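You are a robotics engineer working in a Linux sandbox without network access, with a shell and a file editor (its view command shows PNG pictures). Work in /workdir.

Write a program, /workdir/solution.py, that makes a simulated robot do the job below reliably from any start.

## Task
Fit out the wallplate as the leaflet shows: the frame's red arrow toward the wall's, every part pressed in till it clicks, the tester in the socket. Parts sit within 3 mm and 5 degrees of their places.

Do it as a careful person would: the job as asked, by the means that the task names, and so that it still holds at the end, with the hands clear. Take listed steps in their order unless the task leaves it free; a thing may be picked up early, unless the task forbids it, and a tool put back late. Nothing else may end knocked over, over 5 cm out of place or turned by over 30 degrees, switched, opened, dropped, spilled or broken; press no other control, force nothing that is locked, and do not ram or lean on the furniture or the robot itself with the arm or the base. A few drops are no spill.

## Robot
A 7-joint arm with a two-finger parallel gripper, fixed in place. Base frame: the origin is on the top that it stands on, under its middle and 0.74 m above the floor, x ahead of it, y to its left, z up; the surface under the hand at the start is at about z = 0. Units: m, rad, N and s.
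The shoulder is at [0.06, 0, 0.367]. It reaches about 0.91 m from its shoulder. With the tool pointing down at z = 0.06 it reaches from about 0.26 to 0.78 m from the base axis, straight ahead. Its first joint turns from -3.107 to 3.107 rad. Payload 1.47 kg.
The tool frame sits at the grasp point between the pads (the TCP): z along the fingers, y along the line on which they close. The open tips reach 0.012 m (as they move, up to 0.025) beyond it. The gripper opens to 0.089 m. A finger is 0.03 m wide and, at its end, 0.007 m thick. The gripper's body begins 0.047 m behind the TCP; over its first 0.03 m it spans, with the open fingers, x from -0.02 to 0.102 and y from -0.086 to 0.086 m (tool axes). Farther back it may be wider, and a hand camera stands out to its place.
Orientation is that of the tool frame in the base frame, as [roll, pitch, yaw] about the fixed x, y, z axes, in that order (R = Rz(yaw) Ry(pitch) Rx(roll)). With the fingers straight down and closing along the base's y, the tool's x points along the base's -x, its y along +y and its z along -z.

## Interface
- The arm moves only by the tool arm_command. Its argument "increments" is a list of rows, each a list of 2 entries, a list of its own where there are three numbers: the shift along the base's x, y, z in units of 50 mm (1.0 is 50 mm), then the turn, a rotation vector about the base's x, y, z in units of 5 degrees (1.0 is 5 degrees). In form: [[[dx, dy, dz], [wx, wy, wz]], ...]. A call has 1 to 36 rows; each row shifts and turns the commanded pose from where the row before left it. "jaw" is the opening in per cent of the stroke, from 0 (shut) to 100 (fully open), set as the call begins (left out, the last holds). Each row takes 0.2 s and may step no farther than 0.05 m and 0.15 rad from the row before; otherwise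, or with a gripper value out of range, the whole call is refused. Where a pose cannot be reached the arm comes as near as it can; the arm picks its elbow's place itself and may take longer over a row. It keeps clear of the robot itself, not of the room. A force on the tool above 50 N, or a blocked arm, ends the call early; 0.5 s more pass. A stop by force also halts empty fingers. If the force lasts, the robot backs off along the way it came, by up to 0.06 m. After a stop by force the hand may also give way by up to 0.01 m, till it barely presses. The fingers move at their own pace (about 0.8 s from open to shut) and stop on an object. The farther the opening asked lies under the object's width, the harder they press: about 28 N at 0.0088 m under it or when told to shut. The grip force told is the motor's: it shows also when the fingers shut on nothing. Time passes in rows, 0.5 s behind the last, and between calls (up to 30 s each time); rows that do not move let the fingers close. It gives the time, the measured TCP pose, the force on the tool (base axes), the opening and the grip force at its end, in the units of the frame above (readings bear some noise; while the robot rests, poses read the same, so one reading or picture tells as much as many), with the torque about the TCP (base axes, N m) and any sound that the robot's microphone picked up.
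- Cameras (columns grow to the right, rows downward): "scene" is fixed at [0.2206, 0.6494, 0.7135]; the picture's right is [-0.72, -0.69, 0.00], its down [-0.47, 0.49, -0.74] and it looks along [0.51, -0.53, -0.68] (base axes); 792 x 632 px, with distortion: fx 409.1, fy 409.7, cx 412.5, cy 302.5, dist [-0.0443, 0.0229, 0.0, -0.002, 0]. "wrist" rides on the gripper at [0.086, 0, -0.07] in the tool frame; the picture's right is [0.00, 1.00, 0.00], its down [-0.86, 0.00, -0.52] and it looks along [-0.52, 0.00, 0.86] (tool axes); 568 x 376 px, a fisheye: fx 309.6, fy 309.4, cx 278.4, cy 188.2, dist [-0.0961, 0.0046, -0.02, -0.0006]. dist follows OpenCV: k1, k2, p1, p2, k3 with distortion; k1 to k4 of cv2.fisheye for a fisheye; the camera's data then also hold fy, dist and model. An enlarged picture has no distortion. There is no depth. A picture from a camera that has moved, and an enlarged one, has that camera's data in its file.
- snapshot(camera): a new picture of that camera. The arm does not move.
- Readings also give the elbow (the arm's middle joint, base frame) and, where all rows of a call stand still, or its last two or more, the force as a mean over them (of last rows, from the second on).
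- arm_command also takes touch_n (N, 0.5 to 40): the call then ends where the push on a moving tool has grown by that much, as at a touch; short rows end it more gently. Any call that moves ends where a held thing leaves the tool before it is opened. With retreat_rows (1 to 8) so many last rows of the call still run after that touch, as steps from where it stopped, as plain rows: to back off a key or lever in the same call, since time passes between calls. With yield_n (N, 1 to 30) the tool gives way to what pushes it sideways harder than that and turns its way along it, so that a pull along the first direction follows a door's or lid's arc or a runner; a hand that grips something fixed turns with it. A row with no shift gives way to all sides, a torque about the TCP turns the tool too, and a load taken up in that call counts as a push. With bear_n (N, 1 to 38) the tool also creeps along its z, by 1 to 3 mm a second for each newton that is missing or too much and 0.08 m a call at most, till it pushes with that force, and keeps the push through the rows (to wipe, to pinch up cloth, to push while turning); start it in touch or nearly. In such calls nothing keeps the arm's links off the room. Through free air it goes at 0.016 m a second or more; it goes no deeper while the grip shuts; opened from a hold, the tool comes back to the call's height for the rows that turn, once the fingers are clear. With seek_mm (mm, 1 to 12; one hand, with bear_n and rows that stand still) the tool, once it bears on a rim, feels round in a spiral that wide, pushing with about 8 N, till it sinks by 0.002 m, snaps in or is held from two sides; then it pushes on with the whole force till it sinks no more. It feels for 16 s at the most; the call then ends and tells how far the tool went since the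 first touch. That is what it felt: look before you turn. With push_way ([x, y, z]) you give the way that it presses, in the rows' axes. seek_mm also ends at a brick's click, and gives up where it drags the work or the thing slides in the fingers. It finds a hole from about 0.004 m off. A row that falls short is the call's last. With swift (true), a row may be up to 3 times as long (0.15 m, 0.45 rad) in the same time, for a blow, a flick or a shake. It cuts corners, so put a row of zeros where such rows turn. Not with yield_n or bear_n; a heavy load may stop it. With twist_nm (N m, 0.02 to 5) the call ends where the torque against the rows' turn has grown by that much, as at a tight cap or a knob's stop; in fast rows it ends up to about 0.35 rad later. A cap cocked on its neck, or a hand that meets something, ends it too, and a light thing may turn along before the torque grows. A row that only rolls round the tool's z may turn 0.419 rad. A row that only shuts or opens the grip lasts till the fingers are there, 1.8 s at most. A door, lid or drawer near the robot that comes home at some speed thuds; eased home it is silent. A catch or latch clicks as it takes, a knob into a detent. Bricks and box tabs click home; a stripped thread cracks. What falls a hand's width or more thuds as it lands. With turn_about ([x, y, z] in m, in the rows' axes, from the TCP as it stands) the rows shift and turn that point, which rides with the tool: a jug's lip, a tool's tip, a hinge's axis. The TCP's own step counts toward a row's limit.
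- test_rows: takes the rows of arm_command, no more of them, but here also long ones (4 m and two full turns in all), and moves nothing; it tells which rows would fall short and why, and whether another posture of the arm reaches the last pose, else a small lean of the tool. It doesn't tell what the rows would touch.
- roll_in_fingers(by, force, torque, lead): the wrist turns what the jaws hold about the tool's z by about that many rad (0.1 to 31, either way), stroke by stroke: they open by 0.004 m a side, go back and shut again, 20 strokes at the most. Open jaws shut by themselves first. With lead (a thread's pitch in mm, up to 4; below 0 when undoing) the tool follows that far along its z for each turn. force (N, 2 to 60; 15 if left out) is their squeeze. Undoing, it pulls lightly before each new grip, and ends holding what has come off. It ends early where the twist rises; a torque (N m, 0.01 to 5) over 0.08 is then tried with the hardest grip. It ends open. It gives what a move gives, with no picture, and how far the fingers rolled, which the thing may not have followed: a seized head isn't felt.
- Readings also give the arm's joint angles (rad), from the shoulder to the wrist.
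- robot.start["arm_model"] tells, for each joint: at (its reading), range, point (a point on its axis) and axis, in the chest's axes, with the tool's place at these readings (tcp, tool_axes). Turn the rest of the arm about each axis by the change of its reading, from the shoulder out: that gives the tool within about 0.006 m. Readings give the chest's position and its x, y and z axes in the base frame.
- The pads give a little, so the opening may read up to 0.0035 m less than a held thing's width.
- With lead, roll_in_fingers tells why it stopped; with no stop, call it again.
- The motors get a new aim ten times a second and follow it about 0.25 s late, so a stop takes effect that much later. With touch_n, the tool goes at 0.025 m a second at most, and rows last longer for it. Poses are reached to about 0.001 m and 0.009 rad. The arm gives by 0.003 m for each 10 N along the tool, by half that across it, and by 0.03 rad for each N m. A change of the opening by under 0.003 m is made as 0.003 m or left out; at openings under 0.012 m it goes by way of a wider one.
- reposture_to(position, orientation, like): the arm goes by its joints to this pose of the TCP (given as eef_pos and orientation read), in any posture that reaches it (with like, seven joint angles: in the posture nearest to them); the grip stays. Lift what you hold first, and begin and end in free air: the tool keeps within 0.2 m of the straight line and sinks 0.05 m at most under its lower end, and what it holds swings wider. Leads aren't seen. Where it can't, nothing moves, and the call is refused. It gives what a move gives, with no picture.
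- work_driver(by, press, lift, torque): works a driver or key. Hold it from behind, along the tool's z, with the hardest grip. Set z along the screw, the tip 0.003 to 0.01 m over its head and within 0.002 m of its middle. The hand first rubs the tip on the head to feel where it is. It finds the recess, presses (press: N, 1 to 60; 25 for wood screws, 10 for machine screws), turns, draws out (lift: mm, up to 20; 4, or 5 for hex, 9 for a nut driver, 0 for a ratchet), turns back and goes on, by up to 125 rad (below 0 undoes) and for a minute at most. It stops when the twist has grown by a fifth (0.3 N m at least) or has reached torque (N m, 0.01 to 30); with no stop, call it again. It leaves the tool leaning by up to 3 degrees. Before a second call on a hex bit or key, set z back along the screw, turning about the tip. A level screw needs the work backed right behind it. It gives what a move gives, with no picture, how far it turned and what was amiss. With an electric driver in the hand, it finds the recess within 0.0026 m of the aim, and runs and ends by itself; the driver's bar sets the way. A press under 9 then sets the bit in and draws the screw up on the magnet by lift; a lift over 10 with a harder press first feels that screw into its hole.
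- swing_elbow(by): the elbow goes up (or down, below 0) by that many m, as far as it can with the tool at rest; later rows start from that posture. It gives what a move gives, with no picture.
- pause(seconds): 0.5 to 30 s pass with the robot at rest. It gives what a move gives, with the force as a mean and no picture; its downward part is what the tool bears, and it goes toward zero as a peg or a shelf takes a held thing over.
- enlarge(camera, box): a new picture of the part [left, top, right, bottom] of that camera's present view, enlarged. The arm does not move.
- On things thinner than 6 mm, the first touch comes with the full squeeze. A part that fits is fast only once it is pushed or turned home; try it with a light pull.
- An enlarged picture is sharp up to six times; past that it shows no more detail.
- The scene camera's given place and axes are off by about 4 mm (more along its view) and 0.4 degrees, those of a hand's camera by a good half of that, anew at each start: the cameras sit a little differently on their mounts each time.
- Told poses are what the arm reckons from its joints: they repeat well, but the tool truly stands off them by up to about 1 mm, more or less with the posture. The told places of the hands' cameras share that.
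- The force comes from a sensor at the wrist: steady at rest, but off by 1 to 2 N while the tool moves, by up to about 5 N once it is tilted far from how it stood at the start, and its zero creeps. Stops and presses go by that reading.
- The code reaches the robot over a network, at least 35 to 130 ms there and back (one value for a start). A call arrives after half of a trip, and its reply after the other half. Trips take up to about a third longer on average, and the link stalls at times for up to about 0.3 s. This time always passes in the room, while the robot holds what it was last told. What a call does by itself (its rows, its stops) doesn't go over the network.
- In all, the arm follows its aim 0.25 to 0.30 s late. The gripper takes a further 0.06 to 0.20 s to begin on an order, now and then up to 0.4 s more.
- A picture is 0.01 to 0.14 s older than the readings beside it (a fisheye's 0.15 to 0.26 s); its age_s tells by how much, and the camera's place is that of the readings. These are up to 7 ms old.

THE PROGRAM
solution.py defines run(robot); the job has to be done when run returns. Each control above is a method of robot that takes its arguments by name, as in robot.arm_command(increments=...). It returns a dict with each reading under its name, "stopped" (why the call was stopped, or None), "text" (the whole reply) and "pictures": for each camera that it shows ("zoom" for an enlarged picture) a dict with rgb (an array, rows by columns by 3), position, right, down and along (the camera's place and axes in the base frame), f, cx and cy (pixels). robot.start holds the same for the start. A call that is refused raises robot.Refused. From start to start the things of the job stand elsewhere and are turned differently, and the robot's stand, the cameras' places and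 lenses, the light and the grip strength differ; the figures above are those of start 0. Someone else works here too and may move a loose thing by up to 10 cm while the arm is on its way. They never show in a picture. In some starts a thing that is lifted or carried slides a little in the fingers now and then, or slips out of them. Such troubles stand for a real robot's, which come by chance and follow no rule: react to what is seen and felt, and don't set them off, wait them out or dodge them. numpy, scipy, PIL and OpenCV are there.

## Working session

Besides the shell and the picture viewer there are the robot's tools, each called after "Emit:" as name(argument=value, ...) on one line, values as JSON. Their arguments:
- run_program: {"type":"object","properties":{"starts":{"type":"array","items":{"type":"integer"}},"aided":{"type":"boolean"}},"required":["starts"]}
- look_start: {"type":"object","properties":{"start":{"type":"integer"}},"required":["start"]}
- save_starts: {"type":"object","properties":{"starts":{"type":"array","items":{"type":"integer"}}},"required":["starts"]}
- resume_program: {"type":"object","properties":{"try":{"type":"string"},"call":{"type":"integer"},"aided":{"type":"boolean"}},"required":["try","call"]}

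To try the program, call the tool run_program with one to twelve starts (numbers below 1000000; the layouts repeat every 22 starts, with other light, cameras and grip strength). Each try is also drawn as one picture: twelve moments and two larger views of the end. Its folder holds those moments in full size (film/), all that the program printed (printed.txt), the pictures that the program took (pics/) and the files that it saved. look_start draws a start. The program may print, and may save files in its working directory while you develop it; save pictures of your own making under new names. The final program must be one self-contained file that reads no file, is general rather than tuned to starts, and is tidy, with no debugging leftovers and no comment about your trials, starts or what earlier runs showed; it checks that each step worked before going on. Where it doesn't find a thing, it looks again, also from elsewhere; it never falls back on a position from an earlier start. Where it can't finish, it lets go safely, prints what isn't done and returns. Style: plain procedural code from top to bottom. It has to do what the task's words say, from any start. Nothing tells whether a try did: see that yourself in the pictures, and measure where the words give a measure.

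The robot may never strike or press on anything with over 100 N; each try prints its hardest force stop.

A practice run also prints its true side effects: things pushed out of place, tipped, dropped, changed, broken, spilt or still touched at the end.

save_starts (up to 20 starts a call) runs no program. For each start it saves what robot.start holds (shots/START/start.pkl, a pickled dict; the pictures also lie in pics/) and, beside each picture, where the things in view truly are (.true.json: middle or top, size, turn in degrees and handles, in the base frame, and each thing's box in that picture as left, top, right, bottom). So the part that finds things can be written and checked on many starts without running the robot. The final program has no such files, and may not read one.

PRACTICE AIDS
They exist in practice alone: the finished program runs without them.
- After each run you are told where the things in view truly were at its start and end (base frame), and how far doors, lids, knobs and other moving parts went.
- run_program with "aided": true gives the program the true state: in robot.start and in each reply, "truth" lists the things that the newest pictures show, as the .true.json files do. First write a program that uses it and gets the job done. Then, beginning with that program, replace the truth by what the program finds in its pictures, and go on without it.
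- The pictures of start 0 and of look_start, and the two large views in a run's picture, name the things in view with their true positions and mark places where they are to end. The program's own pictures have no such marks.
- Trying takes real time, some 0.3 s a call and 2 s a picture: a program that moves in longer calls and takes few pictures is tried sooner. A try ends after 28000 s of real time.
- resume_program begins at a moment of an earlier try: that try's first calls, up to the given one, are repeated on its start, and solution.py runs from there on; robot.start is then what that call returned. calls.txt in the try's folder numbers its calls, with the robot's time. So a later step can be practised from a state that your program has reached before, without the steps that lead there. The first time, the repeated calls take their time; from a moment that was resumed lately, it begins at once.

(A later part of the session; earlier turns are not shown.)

Emit:
run_program(starts=[100,118,127,129,130,131,132,133,134,135,136,137])

```text
start 100: the program ran to its end; ended at 1428 s after 992 calls; force stops 0; side effects: none; picture: runs/043_start100/film.png
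truly, at the start (base frame, m): grey support frame middle [0.573, -0.289, 0.006], turned -151.0 degrees; white switch module middle [0.469, -0.107, 0.011], turned -14.0 degrees; white switch module middle [0.283, -0.081, 0.011], turned -111.0 degrees; blue dimmer module middle [0.389, -0.162, 0.012], turned -38.0 degrees; yellow bell push module middle [0.686, -0.444, 0.011], turned 116.0 degrees; black aerial module middle [0.558, -0.038, 0.012], turned 77.0 degrees; red socket module middle [0.372, -0.398, 0.011], turned 147.0 degrees; white cover plate middle [0.17, -0.338, 0.006], turned 173.0 degrees; white dimmer knob middle [0.326, -0.14, 0.008], turned 144.0 degrees; orange socket tester middle [0.037, -0.184, 0.011], turned 1.0 degrees; leaflet middle [0.418, -0.55, 0.133], turned -178.0 degrees
truly, at the end (base frame, m): grey support frame middle [0.38, -0.27, 0.049], turned 180.0 degrees; white switch module middle [0.405, -0.294, 0.048], turned 0.0 degrees; white switch module middle [0.355, -0.27, 0.048], turned 0.0 degrees; blue dimmer module middle [0.355, -0.294, 0.054], turned 0.0 degrees; yellow bell push module middle [0.405, -0.27, 0.049], turned 180.0 degrees; black aerial module middle [0.405, -0.246, 0.053], turned 0.0 degrees; red socket module middle [0.355, -0.246, 0.048], turned -180.0 degrees; white cover plate middle [0.38, -0.27, 0.058], turned -180.0 degrees; white dimmer knob middle [0.355, -0.294, 0.073], turned 97.0 degrees; orange socket tester middle [0.355, -0.246, 0.069], turned -180.0 degrees; leaflet middle [0.418, -0.55, 0.133], turned -178.0 degrees; pressure gauge middle [-0.04, -0.275, 0.023], turned -180.0 degrees
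Trouble with the black part: the black part is no longer where it was. @ 123
Trouble with the yellow part: the yellow part slipped out of the fingers. @ 338
Trouble with the white part: the white part slipped out of the fingers. @ 622
The wallplate is fitted out. @ 991
END call 992 t 1428 cpu 116 @ 992

start 118: the program ran to its end; ended at 1497 s after 1050 calls; force stops 0; side effects: none; picture: runs/043_start118/film.png
truly, at the start (base frame, m): grey support frame middle [0.774, 0.251, 0.006], turned -49.0 degrees; white switch module middle [0.742, 0.373, 0.011], turned 167.0 degrees; white switch module middle [0.508, 0.037, 0.011], turned -29.0 degrees; blue dimmer module middle [0.45, 0.317, 0.012], turned -53.0 degrees; yellow bell push module middle [0.644, 0.289, 0.011], turned -52.0 degrees; black aerial module middle [0.641, 0.386, 0.012], turned -60.0 degrees; red socket module middle [0.406, 0.376, 0.011], turned 108.0 degrees; white cover plate middle [0.402, -0.079, 0.006], turned 146.0 degrees; white dimmer knob middle [0.387, 0.094, 0.008], turned -75.0 degrees; orange socket tester middle [0.38, 0.213, 0.011], turned -59.0 degrees; blue adaptor middle [0.325, -0.184, 0.021], turned -135.0 degrees; pressure gauge middle [0.272, -0.117, 0.023], turned -135.0 degrees; long brown pipe middle [0.272, -0.237, 0.043], turned -135.0 degrees; leaflet middle [0.791, -0.002, 0.133], turned -136.0 degrees; short brown pipe middle [0.219, -0.184, 0.026], turned -135.0 degrees; white test cap middle [0.198, -0.064, 0.013], turned -135.0 degrees
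truly, at the end (base frame, m): white switch module middle [0.601, 0.184, 0.048], turned 45.0 degrees; white switch module middle [0.548, 0.166, 0.048], turned 45.0 degrees; blue dimmer module middle [0.565, 0.149, 0.054], turned 45.0 degrees; yellow bell push module middle [0.583, 0.202, 0.049], turned 45.0 degrees; black aerial module middle [0.566, 0.219, 0.053], turned 45.0 degrees; red socket module middle [0.531, 0.184, 0.048], turned -135.0 degrees; white cover plate middle [0.566, 0.184, 0.058], turned -135.0 degrees; white dimmer knob middle [0.565, 0.149, 0.073], turned -136.0 degrees; orange socket tester middle [0.531, 0.184, 0.069], turned -135.0 degrees; leaflet middle [0.791, -0.002, 0.133], turned -136.0 degrees; pressure gauge middle [0.272, -0.117, 0.023], turned -135.0 degrees
Trouble with the black part: the black part slipped out of the fingers. @ 194
Trouble with the black part: the black part slipped out of the fingers. @ 335
The wallplate is fitted out. @ 1049
END call 1050 t 1497 cpu 117 @ 1050

start 127: the program ran to its end; ended at 1294 s after 931 calls; force stops 0; side effects: none; picture: runs/043_start127/film.png
truly, at the start (base frame, m): grey support frame middle [0.703, 0.209, 0.006], turned -71.0 degrees; white switch module middle [0.722, 0.365, 0.011], turned 120.0 degrees; white switch module middle [0.408, 0.095, 0.011], turned 15.0 degrees; blue dimmer module middle [0.227, 0.082, 0.012], turned -177.0 degrees; yellow bell push module middle [0.808, 0.27, 0.011], turned 109.0 degrees; black aerial module middle [0.609, 0.281, 0.012], turned -114.0 degrees; red socket module middle [0.41, 0.375, 0.011], turned 15.0 degrees; white cover plate middle [0.471, -0.154, 0.006], turned -110.0 degrees; white dimmer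 knob middle [0.392, 0.19, 0.008], turned 64.0 degrees; orange socket tester middle [0.604, 0.055, 0.011], turned 63.0 degrees
truly, at the end (base frame, m): grey support frame middle [0.53, 0.148, 0.049], turned -135.0 degrees; white switch module middle [0.565, 0.149, 0.048], turned 45.0 degrees; white switch module middle [0.513, 0.131, 0.048], turned 45.0 degrees; blue dimmer module middle [0.53, 0.114, 0.054], turned 45.0 degrees; yellow bell push module middle [0.548, 0.166, 0.049], turned 45.0 degrees; black aerial module middle [0.531, 0.183, 0.053], turned 45.0 degrees; red socket module middle [0.495, 0.148, 0.048], turned -135.0 degrees; white cover plate middle [0.53, 0.148, 0.058], turned -135.0 degrees; white dimmer knob middle [0.53, 0.114, 0.073], turned -26.0 degrees; orange socket tester middle [0.495, 0.148, 0.069], turned -135.0 degrees; leaflet middle [0.789, 0.01, 0.133], turned -136.0 degrees; pressure gauge middle [0.237, -0.152, 0.023], turned -135.0 degrees
Trouble with the white part: the arm found no way to its aim. @ 468
Trouble with the white part: the arm found no way to its aim. @ 503
Trouble with the white part: the white part slipped out of the fingers. @ 545
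The wallplate is fitted out. @ 930
END call 931 t 1294 cpu 104 @ 931

start 129: the program ran to its end; ended at 1562 s after 1157 calls; force stops 0; side effects: none; picture: runs/043_start129/film.png
truly, at the start (base frame, m): grey support frame middle [0.74, 0.343, 0.006], turned 48.0 degrees; white switch module middle [0.64, 0.403, 0.011], turned 94.0 degrees; white switch module middle [0.341, -0.074, 0.011], turned 42.0 degrees; blue dimmer module middle [0.327, 0.221, 0.012], turned 40.0 degrees; yellow bell push module middle [0.781, 0.238, 0.011], turned -55.0 degrees; black aerial module middle [0.486, 0.482, 0.012], turned 74.0 degrees; red socket module middle [0.481, 0.364, 0.011], turned -94.0 degrees; white cover plate middle [0.509, -0.033, 0.006], turned 39.0 degrees; white dimmer knob middle [0.385, 0.281, 0.008], turned -20.0 degrees; orange socket tester middle [0.373, 0.05, 0.011], turned 171.0 degrees; blue adaptor middle [0.325, -0.184, 0.021], turned -135.0 degrees; pressure gauge middle [0.272, -0.117, 0.023], turned -135.0 degrees; long brown pipe middle [0.272, -0.237, 0.043], turned -135.0 degrees; short brown pipe middle [0.219, -0.184, 0.026], turned -135.0 degrees; white test cap middle [0.198, -0.064, 0.013], turned -135.0 degrees; orange strainer washer middle [0.17, -0.134, 0.008], turned -135.0 degrees
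truly, at the end (base frame, m): grey support frame middle [0.566, 0.184, 0.049], turned -134.0 degrees; white switch module middle [0.601, 0.185, 0.048], turned 46.0 degrees; white switch module middle [0.548, 0.166, 0.048], turned 45.0 degrees; blue dimmer module middle [0.528, 0.274, 0.012], turned 67.0 degrees; yellow bell push module middle [0.583, 0.202, 0.049], turned 46.0 degrees; black aerial module middle [0.566, 0.219, 0.053], turned -134.0 degrees; red socket module middle [0.531, 0.183, 0.048], turned -135.0 degrees; white cover plate middle [0.509, -0.033, 0.006], turned 39.0 degrees; white dimmer knob middle [0.385, 0.281, 0.008], turned -20.0 degrees; orange socket tester middle [0.373, 0.05, 0.011], turned 171.0 degrees; leaflet middle [0.788, -0.011, 0.133], turned -135.0 degrees
Trouble with the black part: the black part slipped out of the fingers. @ 190
Trouble with the white part: the white part slipped out of the fingers. @ 481
Trouble with the red part: the red part slipped out of the fingers. @ 624
Trouble with the blue part: the blue part slipped out of the fingers. @ 803
Trouble with the blue part: there is no way to take the blue part. @ 874
Trouble with the blue part: there is no way to take the blue part. @ 906
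Trouble with the blue part: there is no way to take the blue part. @ 941
Trouble with the blue part: there is no way to take the blue part. @ 978
Trouble with the blue part: there is no way to take the blue part. @ 1012
Trouble with the blue part: there is no way to take the blue part. @ 1047
Trouble with the blue part: there is no way to take the blue part. @ 1084
Trouble with the blue part: there is no way to take the blue part. @ 1122
Trouble with the blue part: there is no way to take the blue part. @ 1156
Stopped: the blue part did not click home. Not fitted: blue, cover, tester, knob @ 1156
END call 1157 t 1562 cpu 149 @ 1157

start 130: the program ran to its end; ended at 1218 s after 883 calls; force stops 0; side effects: none; picture: runs/043_start130/film.png
truly, at the start (base frame, m): grey support frame middle [0.661, -0.304, 0.006], turned 164.0 degrees; white switch module middle [0.789, -0.274, 0.011], turned -117.0 degrees; white switch module middle [0.324, -0.271, 0.011], turned 107.0 degrees; blue dimmer module middle [0.271, -0.19, 0.012], turned -152.0 degrees; yellow bell push module middle [0.662, -0.141, 0.011], turned -26.0 degrees; black aerial module middle [0.774, -0.133, 0.012], turned -84.0 degrees; red socket module middle [0.488, -0.334, 0.011], turned 12.0 degrees; white cover plate middle [0.195, -0.337, 0.006], turned -61.0 degrees; white dimmer knob middle [0.509, -0.092, 0.008], turned 123.0 degrees; orange socket tester middle [0.359, -0.129, 0.011], turned 158.0 degrees
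truly, at the end (base frame, m): grey support frame middle [0.48, -0.22, 0.049], turned -180.0 degrees; white switch module middle [0.455, -0.22, 0.048], turned 0.0 degrees; white switch module middle [0.505, -0.244, 0.048], turned 180.0 degrees; blue dimmer module middle [0.455, -0.245, 0.054], turned 0.0 degrees; yellow bell push module middle [0.505, -0.22, 0.049], turned -1.0 degrees; black aerial module middle [0.505, -0.196, 0.053], turned 0.0 degrees; red socket module middle [0.455, -0.196, 0.048], turned 180.0 degrees; white cover plate middle [0.48, -0.22, 0.058], turned 0.0 degrees; white dimmer knob middle [0.455, -0.245, 0.073], turned 117.0 degrees; orange socket tester middle [0.455, -0.196, 0.069], turned 180.0 degrees; leaflet middle [0.548, -0.513, 0.133], turned 177.0 degrees; pressure gauge middle [0.06, -0.225, 0.023], turned 180.0 degrees; blue adaptor middle [0.05, -0.31, 0.021], turned 180.0 degrees
Trouble with the frame part: the fingers were stopped on their way to the frame part. @ 101
The wallplate is fitted out. @ 882
END call 883 t 1218 cpu 85 @ 883

start 131: the program ran to its end; ended at 1277 s after 896 calls; force stops 0; side effects: none; picture: runs/043_start131/film.png
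truly, at the start (base frame, m): grey support frame middle [0.238, -0.689, 0.006], turned -77.0 degrees; white switch module middle [0.353, -0.608, 0.011], turned 105.0 degrees; white switch module middle [0.296, -0.223, 0.011], turned 104.0 degrees; blue dimmer module middle [0.2, -0.324, 0.012], turned 65.0 degrees; yellow bell push module middle [0.502, -0.584, 0.011], turned -18.0 degrees; black aerial module middle [0.404, -0.524, 0.012], turned 27.0 degrees; red socket module middle [0.26, -0.42, 0.011], turned -180.0 degrees; white cover plate middle [-0.018, -0.409, 0.006], turned 141.0 degrees; white dimmer knob middle [0.057, -0.19, 0.008], turned 147.0 degrees; orange socket tester middle [0.125, -0.287, 0.011], turned 12.0 degrees; white test cap middle [-0.064, -0.127, 0.013], turned 135.0 degrees
truly, at the end (base frame, m): white switch module middle [0.184, -0.53, 0.048], turned -45.0 degrees; white switch module middle [0.166, -0.477, 0.048], turned -45.0 degrees; blue dimmer module middle [0.149, -0.494, 0.054], turned -45.0 degrees; yellow bell push module middle [0.202, -0.513, 0.049], turned -45.0 degrees; black aerial module middle [0.219, -0.495, 0.053], turned -45.0 degrees; red socket module middle [0.184, -0.46, 0.048], turned 135.0 degrees; white cover plate middle [0.184, -0.495, 0.058], turned 135.0 degrees; white dimmer knob middle [0.149, -0.494, 0.073], turned 145.0 degrees; orange socket tester middle [0.184, -0.46, 0.069], turned 135.0 degrees; leaflet middle [-0.035, -0.693, 0.133], turned 134.0 degrees; pressure gauge middle [-0.117, -0.202, 0.023], turned 135.0 degrees
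Trouble with the black part: the fingers did not close on the black part as they should. @ 133
Trouble with the red part: the red part slipped out of the fingers. @ 471
The wallplate is fitted out. @ 895
END call 896 t 1277 cpu 114 @ 896

start 132: the program ran to its end; ended at 1742 s after 1212 calls; force stops 0; side effects: none; picture: runs/043_start132/film.png
truly, at the start (base frame, m): grey support frame middle [0.365, 0.366, 0.006], turned 55.0 degrees; white switch module middle [0.636, 0.323, 0.011], turned 151.0 degrees; white switch module middle [0.276, 0.04, 0.011], turned -78.0 degrees; blue dimmer module middle [0.567, 0.091, 0.012], turned -8.0 degrees; yellow bell push module middle [0.678, 0.219, 0.011], turned 82.0 degrees; black aerial module middle [0.539, 0.566, 0.012], turned -22.0 degrees; red socket module middle [0.328, 0.244, 0.011], turned 116.0 degrees; white cover plate middle [0.384, -0.144, 0.006], turned -81.0 degrees; white dimmer knob middle [0.376, 0.048, 0.008], turned 77.0 degrees; orange socket tester middle [0.277, 0.179, 0.011], turned -176.0 degrees; leaflet middle [0.709, -0.02, 0.133], turned -137.0 degrees
truly, at the end (base frame, m): grey support frame middle [0.495, 0.184, 0.049], turned -135.0 degrees; white switch module middle [0.53, 0.184, 0.048], turned 45.0 degrees; white switch module middle [0.477, 0.166, 0.048], turned 46.0 degrees; blue dimmer module middle [0.494, 0.149, 0.054], turned 45.0 degrees; yellow bell push module middle [0.513, 0.202, 0.049], turned 45.0 degrees; black aerial module middle [0.495, 0.219, 0.053], turned 45.0 degrees; red socket module middle [0.46, 0.184, 0.048], turned -135.0 degrees; white cover plate middle [0.495, 0.184, 0.058], turned 45.0 degrees; white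 dimmer knob middle [0.494, 0.149, 0.073], turned 62.0 degrees; orange socket tester middle [0.46, 0.184, 0.069], turned -135.0 degrees; leaflet middle [0.709, -0.02, 0.133], turned -137.0 degrees; pressure gauge middle [0.202, -0.117, 0.023], turned -135.0 degrees; blue adaptor middle [0.255, -0.184, 0.021], turned -135.0 degrees
Trouble with the black part: the black part slipped out of the fingers. @ 165
Trouble with the red part: the red part slipped out of the fingers. @ 576
Trouble with the knob part: the fingers did not close on the knob part as they should. @ 1040
The wallplate is fitted out. @ 1211
END call 1212 t 1742 cpu 123 @ 1212

start 133: the program ran to its end; ended at 1194 s after 830 calls; force stops 0; side effects: none; picture: runs/043_start133/film.png
truly, at the start (base frame, m): grey support frame middle [0.723, 0.287, 0.006], turned -140.0 degrees; white switch module middle [0.497, 0.341, 0.011], turned 164.0 degrees; white switch module middle [0.385, 0.199, 0.011], turned -57.0 degrees; blue dimmer module middle [0.281, 0.219, 0.012], turned 117.0 degrees; yellow bell push module middle [0.655, 0.388, 0.011], turned 62.0 degrees; black aerial module middle [0.423, 0.26, 0.012], turned -6.0 degrees; red socket module middle [0.52, 0.514, 0.011], turned 96.0 degrees; white cover plate middle [0.463, -0.02, 0.006], turned -7.0 degrees; white dimmer knob middle [0.288, -0.026, 0.008], turned 3.0 degrees; orange socket tester middle [0.664, 0.119, 0.011], turned 116.0 degrees
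truly, at the end (base frame, m): white switch module middle [0.601, 0.185, 0.048], turned 45.0 degrees; white switch module middle [0.548, 0.166, 0.048], turned 46.0 degrees; blue dimmer module middle [0.566, 0.149, 0.054], turned 45.0 degrees; yellow bell push module middle [0.583, 0.202, 0.049], turned 46.0 degrees; black aerial module middle [0.566, 0.219, 0.053], turned 45.0 degrees; red socket module middle [0.531, 0.183, 0.048], turned -134.0 degrees; white cover plate middle [0.566, 0.184, 0.058], turned 45.0 degrees; white dimmer knob middle [0.566, 0.149, 0.073], turned -37.0 degrees; orange socket tester middle [0.531, 0.183, 0.069], turned -134.0 degrees; leaflet middle [0.73, -0.064, 0.133], turned -138.0 degrees; pressure gauge middle [0.272, -0.117, 0.023], turned -135.0 degrees
Trouble with the white part: the white part slipped out of the fingers. @ 365
The wallplate is fitted out. @ 829
END call 830 t 1194 cpu 83 @ 830

start 134: the program ran to its end; ended at 1165 s after 830 calls; force stops 0; side effects: none; picture: runs/043_start134/film.png
truly, at the start (base frame, m): grey support frame middle [0.62, 0.236, 0.006], turned -12.0 degrees; white switch module middle [0.288, 0.211, 0.011], turned 81.0 degrees; white switch module middle [0.248, 0.255, 0.011], turned 49.0 degrees; blue dimmer module middle [0.368, -0.045, 0.012], turned 27.0 degrees; yellow bell push module middle [0.518, 0.387, 0.011], turned 101.0 degrees; black aerial module middle [0.529, 0.035, 0.012], turned -105.0 degrees; red socket module middle [0.333, 0.348, 0.011], turned -138.0 degrees; white cover plate middle [0.303, -0.149, 0.006], turned 48.0 degrees; white dimmer knob middle [0.206, 0.109, 0.008], turned 27.0 degrees; orange socket tester middle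 [0.258, -0.016, 0.011], turned -173.0 degrees; leaflet middle [0.644, -0.079, 0.133], turned -132.0 degrees; blue adaptor middle [0.184, -0.254, 0.021], turned -135.0 degrees; pressure gauge middle [0.131, -0.187, 0.023], turned -135.0 degrees
truly, at the end (base frame, m): grey support frame middle [0.424, 0.113, 0.049], turned -135.0 degrees; white switch module middle [0.406, 0.096, 0.048], turned 45.0 degrees; white switch module middle [0.459, 0.114, 0.048], turned -135.0 degrees; blue dimmer module middle [0.424, 0.078, 0.054], turned 44.0 degrees; yellow bell push module middle [0.442, 0.131, 0.049], turned 45.0 degrees; black aerial module middle [0.425, 0.148, 0.053], turned -135.0 degrees; red socket module middle [0.389, 0.113, 0.048], turned -135.0 degrees; white cover plate middle [0.424, 0.113, 0.058], turned 45.0 degrees; white dimmer knob middle [0.424, 0.078, 0.073], turned 30.0 degrees; orange socket tester middle [0.389, 0.113, 0.069], turned -135.0 degrees; leaflet middle [0.644, -0.079, 0.133], turned -132.0 degrees; pressure gauge middle [0.131, -0.187, 0.023], turned -135.0 degrees
The wallplate is fitted out. @ 829
END call 830 t 1165 cpu 75 @ 830

start 135: the program ran to its end; ended at 1263 s after 869 calls; force stops 0; side effects: none; picture: runs/043_start135/film.png
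truly, at the start (base frame, m): grey support frame middle [0.651, -0.278, 0.006], turned 15.0 degrees; white switch module middle [0.589, -0.401, 0.011], turned 61.0 degrees; white switch module middle [0.406, -0.41, 0.011], turned -102.0 degrees; blue dimmer module middle [0.336, -0.185, 0.012], turned 109.0 degrees; yellow bell push module middle [0.659, -0.149, 0.011], turned -28.0 degrees; black aerial module middle [0.565, -0.114, 0.012], turned -156.0 degrees; red socket module middle [0.77, -0.389, 0.011], turned -108.0 degrees; white cover plate middle [0.21, -0.369, 0.006], turned -82.0 degrees; white dimmer knob middle [0.2, -0.125, 0.008], turned -107.0 degrees; orange socket tester middle [0.478, -0.289, 0.015], turned -108.0 degrees
truly, at the end (base frame, m): grey support frame middle [0.48, -0.27, 0.049], turned 180.0 degrees; white switch module middle [0.505, -0.295, 0.048], turned -1.0 degrees; white switch module middle [0.455, -0.27, 0.048], turned -1.0 degrees; blue dimmer module middle [0.455, -0.294, 0.054], turned 0.0 degrees; yellow bell push module middle [0.505, -0.27, 0.049], turned 0.0 degrees; black aerial module middle [0.505, -0.246, 0.053], turned 0.0 degrees; red socket module middle [0.455, -0.246, 0.048], turned 180.0 degrees; white cover plate middle [0.48, -0.27, 0.058], turned -1.0 degrees; white dimmer knob middle [0.455, -0.294, 0.073], turned 157.0 degrees; orange socket tester middle [0.455, -0.246, 0.069], turned 180.0 degrees; leaflet middle [0.48, -0.564, 0.133], turned 180.0 degrees; pressure gauge middle [0.06, -0.275, 0.023], turned 180.0 degrees; blue adaptor middle [0.05, -0.36, 0.021], turned 180.0 degrees
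The wallplate is fitted out. @ 868
END call 869 t 1263 cpu 94 @ 869

start 136: the program ran to its end; ended at 1467 s after 1084 calls; force stops 0; side effects: none; picture: runs/043_start136/film.png
truly, at the start (base frame, m): grey support frame middle [0.69, 0.291, 0.006], turned -127.0 degrees; white switch module middle [0.645, 0.087, 0.011], turned 177.0 degrees; white switch module middle [0.389, -0.072, 0.011], turned 85.0 degrees; blue dimmer module middle [0.456, -0.032, 0.012], turned -84.0 degrees; yellow bell push module middle [0.818, 0.312, 0.011], turned 54.0 degrees; black aerial module middle [0.584, 0.444, 0.012], turned 114.0 degrees; red socket module middle [0.493, 0.362, 0.011], turned -27.0 degrees; white cover plate middle [0.387, 0.314, 0.006], turned -37.0 degrees; white dimmer knob middle [0.416, 0.025, 0.008], turned 22.0 degrees; orange socket tester middle [0.32, 0.137, 0.011], turned 22.0 degrees
truly, at the end (base frame, m): white switch module middle [0.513, 0.131, 0.048], turned -135.0 degrees; white switch module middle [0.565, 0.149, 0.048], turned 45.0 degrees; blue dimmer module middle [0.53, 0.114, 0.054], turned 45.0 degrees; yellow bell push module middle [0.548, 0.166, 0.049], turned 45.0 degrees; black aerial module middle [0.531, 0.184, 0.053], turned 45.0 degrees; red socket module middle [0.495, 0.148, 0.048], turned -135.0 degrees; white cover plate middle [0.53, 0.149, 0.058], turned -135.0 degrees; white dimmer knob middle [0.53, 0.114, 0.073], turned 15.0 degrees; orange socket tester middle [0.495, 0.148, 0.069], turned -135.0 degrees; leaflet middle [0.751, -0.048, 0.133], turned -135.0 degrees; pressure gauge middle [0.237, -0.152, 0.023], turned -135.0 degrees
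Trouble with the black part: the black part slipped out of the fingers. @ 143
Trouble with the black part: the fingers did not close on the black part as they should. @ 189
Trouble with the yellow part: the yellow part slipped out of the fingers. @ 400
Trouble with the white part: the white part slipped out of the fingers. @ 545
The wallplate is fitted out. @ 1083
END call 1084 t 1467 cpu 108 @ 1084

start 137: the program ran to its end; ended at 1379 s after 961 calls; force stops 0; side effects: none; picture: runs/043_start137/film.png
truly, at the start (base frame, m): grey support frame middle [0.694, 0.255, 0.006], turned -54.0 degrees; white switch module middle [0.6, 0.37, 0.011], turned 167.0 degrees; white switch module middle [0.419, 0.237, 0.011], turned -13.0 degrees; blue dimmer module middle [0.192, 0.18, 0.012], turned -5.0 degrees; yellow bell push module middle [0.519, 0.255, 0.011], turned 141.0 degrees; black aerial module middle [0.483, 0.432, 0.012], turned -166.0 degrees; red socket module middle [0.557, 0.496, 0.011], turned -83.0 degrees; white cover plate middle [0.387, -0.107, 0.006], turned -41.0 degrees; white dimmer knob middle [0.607, 0.015, 0.008], turned 97.0 degrees; orange socket tester middle [0.314, -0.018, 0.011], turned -16.0 degrees
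truly, at the end (base frame, m): grey support frame middle [0.495, 0.113, 0.049], turned -136.0 degrees; white switch module middle [0.53, 0.113, 0.048], turned 45.0 degrees; white switch module middle [0.477, 0.096, 0.048], turned 45.0 degrees; blue dimmer module middle [0.494, 0.078, 0.054], turned 45.0 degrees; yellow bell push module middle [0.513, 0.131, 0.049], turned 45.0 degrees; black aerial module middle [0.496, 0.148, 0.053], turned -135.0 degrees; red socket module middle [0.46, 0.113, 0.048], turned -136.0 degrees; white cover plate middle [0.495, 0.113, 0.058], turned 44.0 degrees; white dimmer knob middle [0.494, 0.078, 0.073], turned 103.0 degrees; orange socket tester middle [0.46, 0.113, 0.069], turned -136.0 degrees; leaflet middle [0.668, -0.14, 0.133], turned -135.0 degrees; pressure gauge middle [0.202, -0.187, 0.023], turned -135.0 degrees; blue adaptor middle [0.255, -0.254, 0.021], turned -135.0 degrees
Trouble with the tester part: the tester part is no longer where it was. @ 819
The wallplate is fitted out. @ 960
END call 961 t 1379 cpu 90 @ 961
```

```bash
cd /workdir && ls && wc -l s*_*.py
```

```text
__pycache__
bak
bak26
bak27
bak35
bak38
bak42
bak43
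col0.py
dev.py
devtail.py
dims.py
dims2.py
dims3.py
e1.py
e2.py
e40.py
e41.py
e42.py
e43.py
e44.py
e45.py
edit.py
eng0.py
lg.sh
mk.sh
pics
rect.py
runs
s1_shapes.py
s2_vision.py
s3_room.py
s4_arm.py
s5_plan.py
s6_job.py
sheet.py
shots
solution.py
start0
t1.py
t10.py
t11.py
t12.py
t13.py
t14.py
t15.py
t16.py
t17.py
t18.py
t19.py
t2.py
t20.py
t21.py
t22.py
t23.py
t24.py
t25.py
t26.py
t27.py
t28.py
t29.py
t2b.py
t3.py
t30.py
t31.py
t32.py
t33.py
t34.py
t35.py
t36.py
t37.py
t38.py
t39.py
t4.py
t40.py
t41.py
t42.py
t43.py
t44.py
t45.py
t46.py
t47.py
t48.py
t49.py
t5.py
t50.py
t51.py
t52.py
t53.py
t54.py
t6.py
t7.py
t8.py
t9.py
tmp
x1.py
x10.py
x11.py
x12.py
x13.py
x14.py
x15.py
x16.py
x17.py
x2.py
x3.py
x4.py
x5.py
x6.py
x7.py
x8.py
x9.py
xh.py
xlib.py
xs.py
  241 s1_shapes.py
  340 s2_vision.py
  177 s3_room.py
  278 s4_arm.py
  270 s5_plan.py
  550 s6_job.py
 1856 total
```

```bash
cd /workdir && cat s5_plan.py
```

```text
# ---------------------------------------------------------------- choosing grasps and moves

LEANS = (0, 15, -15, 30, -30, 45, -45, 55, -55)
ROOMY, CRAMPED = 5, 6


def pinch(point, axis, width, depth, cost=0.0, play=16, fitting=0, leans=LEANS, rough=False):
    """A place to grip a part. The tips go a depth past the point, with some play between the open jaws.

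    Fitting is the most that the tool may lean from the part's axis when this grip puts it in its seat.
    A rough grip may turn the part as it closes, and serves only to get it out of an awkward place.
    """
    return SimpleNamespace(point=np.array(point, float), axis=np.array(axis), width=width, depth=depth, cost=cost,
                           play=play, fitting=fitting, leans=leans, rough=rough)


def rough_pinches(kind, T):
    """Grips across a small part at pose T, from all round: deep ones, and ones by no more than its top."""
    body, found = SHAPES[kind], []
    depths = 5, -1, 7 - ((body.corners - body.middle) @ T[2, :3]).max()
    for angle in range(0, 180, 15) if kind not in LARGE else []:
        axis = turn(z=heading(T[:3, 0]) + angle)[:3, 0] @ T[:3, :3]
        spans = (body.corners - body.middle) @ axis
        point = body.middle + axis * (spans.max() + spans.min()) / 2
        for aside in (0, 9, -9) if kind == "tester" and angle == 0 else (0,):
            found += [pinch(point + aside * Z, axis, np.ptp(spans), depth, rough=True,
                            cost=cost + 8 * (1 - abs(axis).max())) for depth, cost in zip(depths, (2, 3, 5))]
    return found


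def module_pinches(kind):
    front = SHAPES[kind].corners[:, 2].max()
    return [*(pinch((0, y, 6), X, 42, 3, fitting=2, leans=(0,)) for y in both(5)), pinch((0, 0, 0.75), X, 46.9, 5),
            pinch((0, 0, (front - 22) / 2), Z, front + 22, 6, cost=1), pinch((0, 0, 4), Y, 23.6, 5, cost=1)]


PINCHES = {
    "frame": [pinch((x, 0, -4), Y, 27.6, 5, play=9, fitting=31, leans=LEANS[:7]) for x in both(25)]
    + [pinch((x, y, -2.5), Y, 21, 6, cost=2, play=9, leans=LEANS[:7]) for x in both(25) for y in both(45.5)]
    + [pinch((0, y, 4), X, 8.2, 8.4, cost=1.5, leans=LEANS[5:]) for y in (-24.4, 0, 24.4)],
    "cover": [pinch((0, 0, -3), X, 6.2, 5.5, fitting=2), pinch((0, 0, -3), X, 6.2, 0.5, cost=3)]
    + [pinch((x, y, -3), Y, 24.9, 4, cost=2) for x in both(25) for y in both(49.5)],
    "tester": [pinch((0, 0, 32), X, 38, 8, fitting=47), pinch((0, 0, 32), Y, 22, 8, cost=0.3, fitting=47)],
    "knob": [pinch((0, 0, 9), turn(z=angle)[:3, 0], 20, 5, fitting=16) for angle in range(0, 180, 30)]
    + [pinch((0, 0, 7.5), X, 20, 1, cost=0.3, leans=LEANS[3:])]
    + [pinch((x, y, 9), unit((-y, x, 0)), 20, 5, cost=1.5, leans=LEANS[:5]) for x, y in circle(8, sides=24)],
    **{kind: module_pinches(kind) for kind in MODULES},
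}


def raised(T, height):
    return shift(z=height) @ T


def backed(T, distance):
    return T @ shift(z=-distance)


def lean_of(tool):
    return np.degrees(np.arccos(np.clip(-tool[2, 2], -1, 1)))


def fingers_fit(kind, grip, width):
    """Whether the hand keeps out of a part that it grips at a width."""
    hand = hand_shape(round(width + 2))
    depths = moved(inverse(grip), SHAPES[kind].marks) @ hand.faces[:, :3].T + hand.faces[:, 3]
    return np.maximum.reduceat(depths, hand.starts[:-1], axis=1).min() > -0.3


def grasps(kind, T, pinches):
    """The grasps by these pinches of a part at pose T, with the fingers kept off what it lies on."""
    floor = moved(T, SHAPES[kind].corners)[:, 2].min()
    found = []
    for place in pinches:
        axis = T[:3, :3] @ place.axis
        if abs(axis[2]) > 0.55 or (place.leans == (0,) and T[2, 2] < 0.99):
            continue
        down = unit(axis * axis[2] - UP)
        side = np.cross(axis, down)
        for lean, cant, sign in itertools.product(np.radians(place.leans), (0, 9, -9)[:1 + 2 * place.rough], both(1)):
            along, across = np.cos(lean) * down + np.sin(lean) * side, np.cos(lean) * side - np.sin(lean) * down
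            tips = moved(T, place.point[None])[0] + place.depth * along + 10 * np.sin(lean) * across
            tips[2] = max(tips[2], floor + 2.5 + 14.5 * abs(np.sin(lean)) + 0.6 * abs(cant))
            tool = backed(facing(along, sign * axis, tips) @ turn(x=cant), tip_reach(place.width))
            found.append(SimpleNamespace(pinch=place, tool=tool, grip=inverse(T) @ tool,
                                         cost=place.cost + abs(cant) / 15 + 8 * axis[2] ** 2))
    return [grasp for grasp in found if grasp.pinch.rough or fingers_fit(kind, grasp.grip, grasp.pinch.width)]


def room_for(tool, width, most_play):
    """The opening with which the hand can come to a pose and leave it, and a cost for a tight fit; or None."""
    tools = np.array([backed(tool, distance) for distance in (0, 15, 40, BACK_OFF)])
    for play, margin, cost in ((16, 10, 0), (16, 5, 0.3), (10, 2.5, 1), (7, 0, 3)):
        gap = width + min(play, most_play)
        if hand_clear(tools, gap, margin).all():
            return gap, cost + (lean_of(tool) / 50) ** 2
    return None


def within_reach(moves, sloth):
    """Of moves along a run of tool poses, the cheapest that the arm can make, each with its first posture."""
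    moves = sorted(moves, key=lambda move: move.cost)
    for first in range(0, len(moves), 80):
        batch = moves[first:first + 80]
        runs, starts = np.array([move.run for move in batch]), [move.start for move in batch]
        for move, joints, strain in zip(batch, *postures(runs, starts, sloth)):
            move.joints, move.cost = joints, move.cost + strain
        if possible := [move for move in batch if np.isfinite(move.cost)]:
            return sorted(possible, key=lambda move: move.cost)
    return []


def reachable_grasps(kind, T, pinches):
    """The grasps for which there is room and a posture, each with its opening, cheapest first."""
    roomy = []
    for grasp in grasps(kind, T, pinches):
        if space := room_for(grasp.tool, grasp.pinch.width, grasp.pinch.play):
            grasp.gap, grasp.cost, grasp.start = space[0], grasp.cost + space[1], arm.joints
            grasp.cost += 2 * sum(apart(grasp.tool, tool) < 20 and grasp.tool[2, 3] < tool[2, 3] + 4
                                  for tool in arm.balked)
            grasp.run = backed(grasp.tool, BACK_OFF), grasp.tool, raised(grasp.tool, LIFT)
            roomy.append(grasp)
    return within_reach(roomy, 0.1)


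def fitting_move(options, seat):
    """The best way to put a part into its seat with one of these grasps, or None.

    The fingers are wider than a module, so they may stand out only toward the slot that is still empty.
    """
    moves = []
    for grasp, angle in itertools.product(options, seat.turns):
        if turn(z=angle)[1, :3] @ grasp.pinch.point < -1:
            continue
        goal = room.wall @ seat.pose @ turn(z=angle)
        tool = goal @ grasp.grip
        run = raised(tool, seat.entry + 25), tool, backed(tool, BACK_OFF)
        if lean_of(tool) < grasp.pinch.fitting and hand_clear(np.array(run[::2]), grasp.gap, 5).all():
            moves.append(SimpleNamespace(grasp=grasp, goal=goal, run=run, start=grasp.joints, fits=True,
                                         cost=grasp.cost + (lean_of(tool) / 35) ** 2))
    return next(iter(within_reach(moves, 0.3)), None)


def free_spots(kind, near):
    """A few good places on the top for a part on its way from a point to the wall, with their costs."""
    costs, space = spot_costs(kind)
    way = distances_to(near) + distances_to(room.wall[:3, 3])
    costs += np.where(space < 10, np.inf, np.maximum(0, way - 300) / 400)
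    spots = []
    while len(spots) < 4 and np.isfinite(costs.min()):
        spots.append((GRID.reshape(-1, 3)[costs.argmin()].astype(float), costs.min()))
        costs[distances_to(spots[-1][0]) < 90] = np.inf
    return spots


def resting_moves(kind, options, rest, near):
    """The ways to set a part down at a free spot, lying in a given way, with one of these grasps.

    Where the fingers would reach the top first, the part is let go from a few millimetres up.
    """
    moves = []
    for grasp, lying in itertools.product(options, (rest, rest @ HALF_TURN)[:1 + (abs(rest[2, 2]) < 0.99)]):
        tool = lying @ grasp.grip
        fall = max(0, 1 - moved(tool, hand_shape(round(grasp.pinch.width)).corners)[:, 2].min())
        if lean_of(tool) < 60 and abs(tool[2, 1]) < 0.6 and fall < 9:
            moves.append((grasp.cost + fall / 3 + 8 * tool[2, 1] ** 2, grasp, raised(lying, fall)))
    moves, roomy = sorted(moves, key=lambda move: move[0])[:6], []
    spots = free_spots(kind, near)
    for (spot, cost), (price, grasp, lying), angle in itertools.product(spots, moves, range(0, 360, 30)):
        goal = shift(*spot) @ turn(z=angle) @ lying
        tool = goal @ grasp.grip
        if space := room_for(tool, grasp.pinch.width, grasp.pinch.play):
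            roomy.append(SimpleNamespace(grasp=grasp, goal=goal, gap=space[0], start=grasp.joints, fits=False,
                                         run=(raised(tool, LIFT), tool, backed(tool, BACK_OFF)),
                                         cost=price + cost + space[1]))
    return within_reach(roomy, 0.3)


def way_of_lying(kind, T):
    return np.argmax([abs(rest[2, :2]) @ abs(T[2, :2]) + rest[2, 2] * T[2, 2] for rest in rests(kind)])


def forward_move(kind, T, options, seat):
    """A move into the seat, or else to a handier way of lying; None if these grasps allow neither."""
    if move := fitting_move(options, seat):
        return move
    for rest in rests(kind)[:way_of_lying(kind, T)]:
        if moves := resting_moves(kind, options, rest, T[:3, 3]):
            return moves[0]
    return None


def next_move(kind, T, seat, aside=False):
    """A roomy move forward, or else one that sets the part aside at a place from which there is such a move."""
    options = reachable_grasps(kind, T, PINCHES[kind])
    forward = None if aside else forward_move(kind, T, options, seat)
    if forward and forward.cost < ROOMY:
        return forward
    if not options or options[0].cost > 3.5:
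        options = sorted(options + reachable_grasps(kind, T, rough_pinches(kind, T)), key=lambda grasp: grasp.cost)
    tried, detours = [], [(forward.cost, forward)] if forward else []
    for move in resting_moves(kind, options, rests(kind)[way_of_lying(kind, T)], T[:3, 3]):
        if forward and move.cost > forward.cost - 1.5:
            break
        beside = [goal for goal in tried if np.linalg.norm((goal - move.goal)[:3, 3]) < 45]
        if len(beside) < 7 and not any(np.allclose(move.goal, goal) for goal in beside):
            tried.append(move.goal)
            if later := forward_move(kind, move.goal, reachable_grasps(kind, move.goal, PINCHES[kind]), seat):
                if later.cost < ROOMY:
                    return move
                detours.append((later.cost + 1.5, move))
    if detours:
        return min(detours, key=lambda detour: detour[0])[1]
    moves = resting_moves(kind, options, grounded(SHAPES[kind], T), T[:3, 3])
    return next((move for move in moves if np.linalg.norm((move.goal - T)[:3, 3]) > 60), None)


def hemmed_move(kind, T, seat):
    """A move that takes a part by its top where the map, which overrates low things close round it, shows no room."""
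    body, clutter = SHAPES[kind], room.clutter
    near = distances_to(middle_of(body, T)) < body.radius + 30
    room.clutter = np.where(near, np.float32(moved(T, body.corners)[:, 2].max() - 10), clutter)
    redraw()
    move = next_move(kind, T, seat, aside=True)
    room.clutter = clutter
    redraw()
    return move


def open_places(kind, T):
    """The clearly better places to which a part that lies on the top can slide freely, the best first."""
    costs, found = spot_costs(kind)[0], []
    middle, points = middle_of(SHAPES[kind], T), moved(T, SHAPES[kind].marks)
    for angle in range(0, 360, 15) if points[:, 2].min() < 3 else []:
        ways = np.arange(0, 91, 5)[:, None] * turn(z=angle)[:3, 0]
        hits = (under(layer(2.5), points + ways[:, None]) > points[:, 2] + 3).sum(1)
        free = ways[np.cumprod(np.diff(hits, prepend=hits[0]) <= 0) > 0]
        found += [(under(costs, middle) - under(costs, middle + way) - np.linalg.norm(way) / 100, middle + way)
                  for way in free[6::3]]
    return [place for gain, place in ranked(found)[:12] if gain > 0.5]


def touches(kind, T):
    """The tool poses that have room to set the shut fingertips on top of a part, each with a cost."""
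    corners = moved(T, SHAPES[kind].corners)
    top, found = corners[corners[:, 2] > corners[:, 2].max() - 1.5], []
    for angle, lean, roll, share in itertools.product(range(0, 360, 20), (0, 15, 30, 42), range(0, 360, 90), (0, 0.6)):
        aside = turn(z=angle)[:3, 0]
        point = top.mean(0) + aside * share * ((top - top.mean(0)) @ aside).max()
        axes = turn(z=angle) @ turn(y=180 + lean) @ turn(z=roll)
        tips = moved(axes, hand_shape(0).corners)
        tool = shift(*point - tips[tips[:, 2] < tips[:, 2].min() + 0.1].mean(0)) @ axes
        if space := room_for(tool, 0, 0):
            found.append((tool, space[1] + share))
    return found


def drag_move(kind, T, places):
    """The best way to draw a part under the shut fingertips to the first of some places that allows it, or None."""
    starts = touches(kind, T)
    for place in places:
        way = shift(*(place - middle_of(SHAPES[kind], T))[:2])
        moves = [SimpleNamespace(grasp=None, goal=way @ T, start=arm.joints, fits=False, cost=cost,
                                 run=(backed(raised(tool, 8), BACK_OFF), tool, way @ tool))
                 for tool, cost in starts if hand_clear(np.linspace(tool, way @ tool, 6), 0, 0).all()]
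        if moves := within_reach(moves, 0.1):
            return moves[0]
    return None
```

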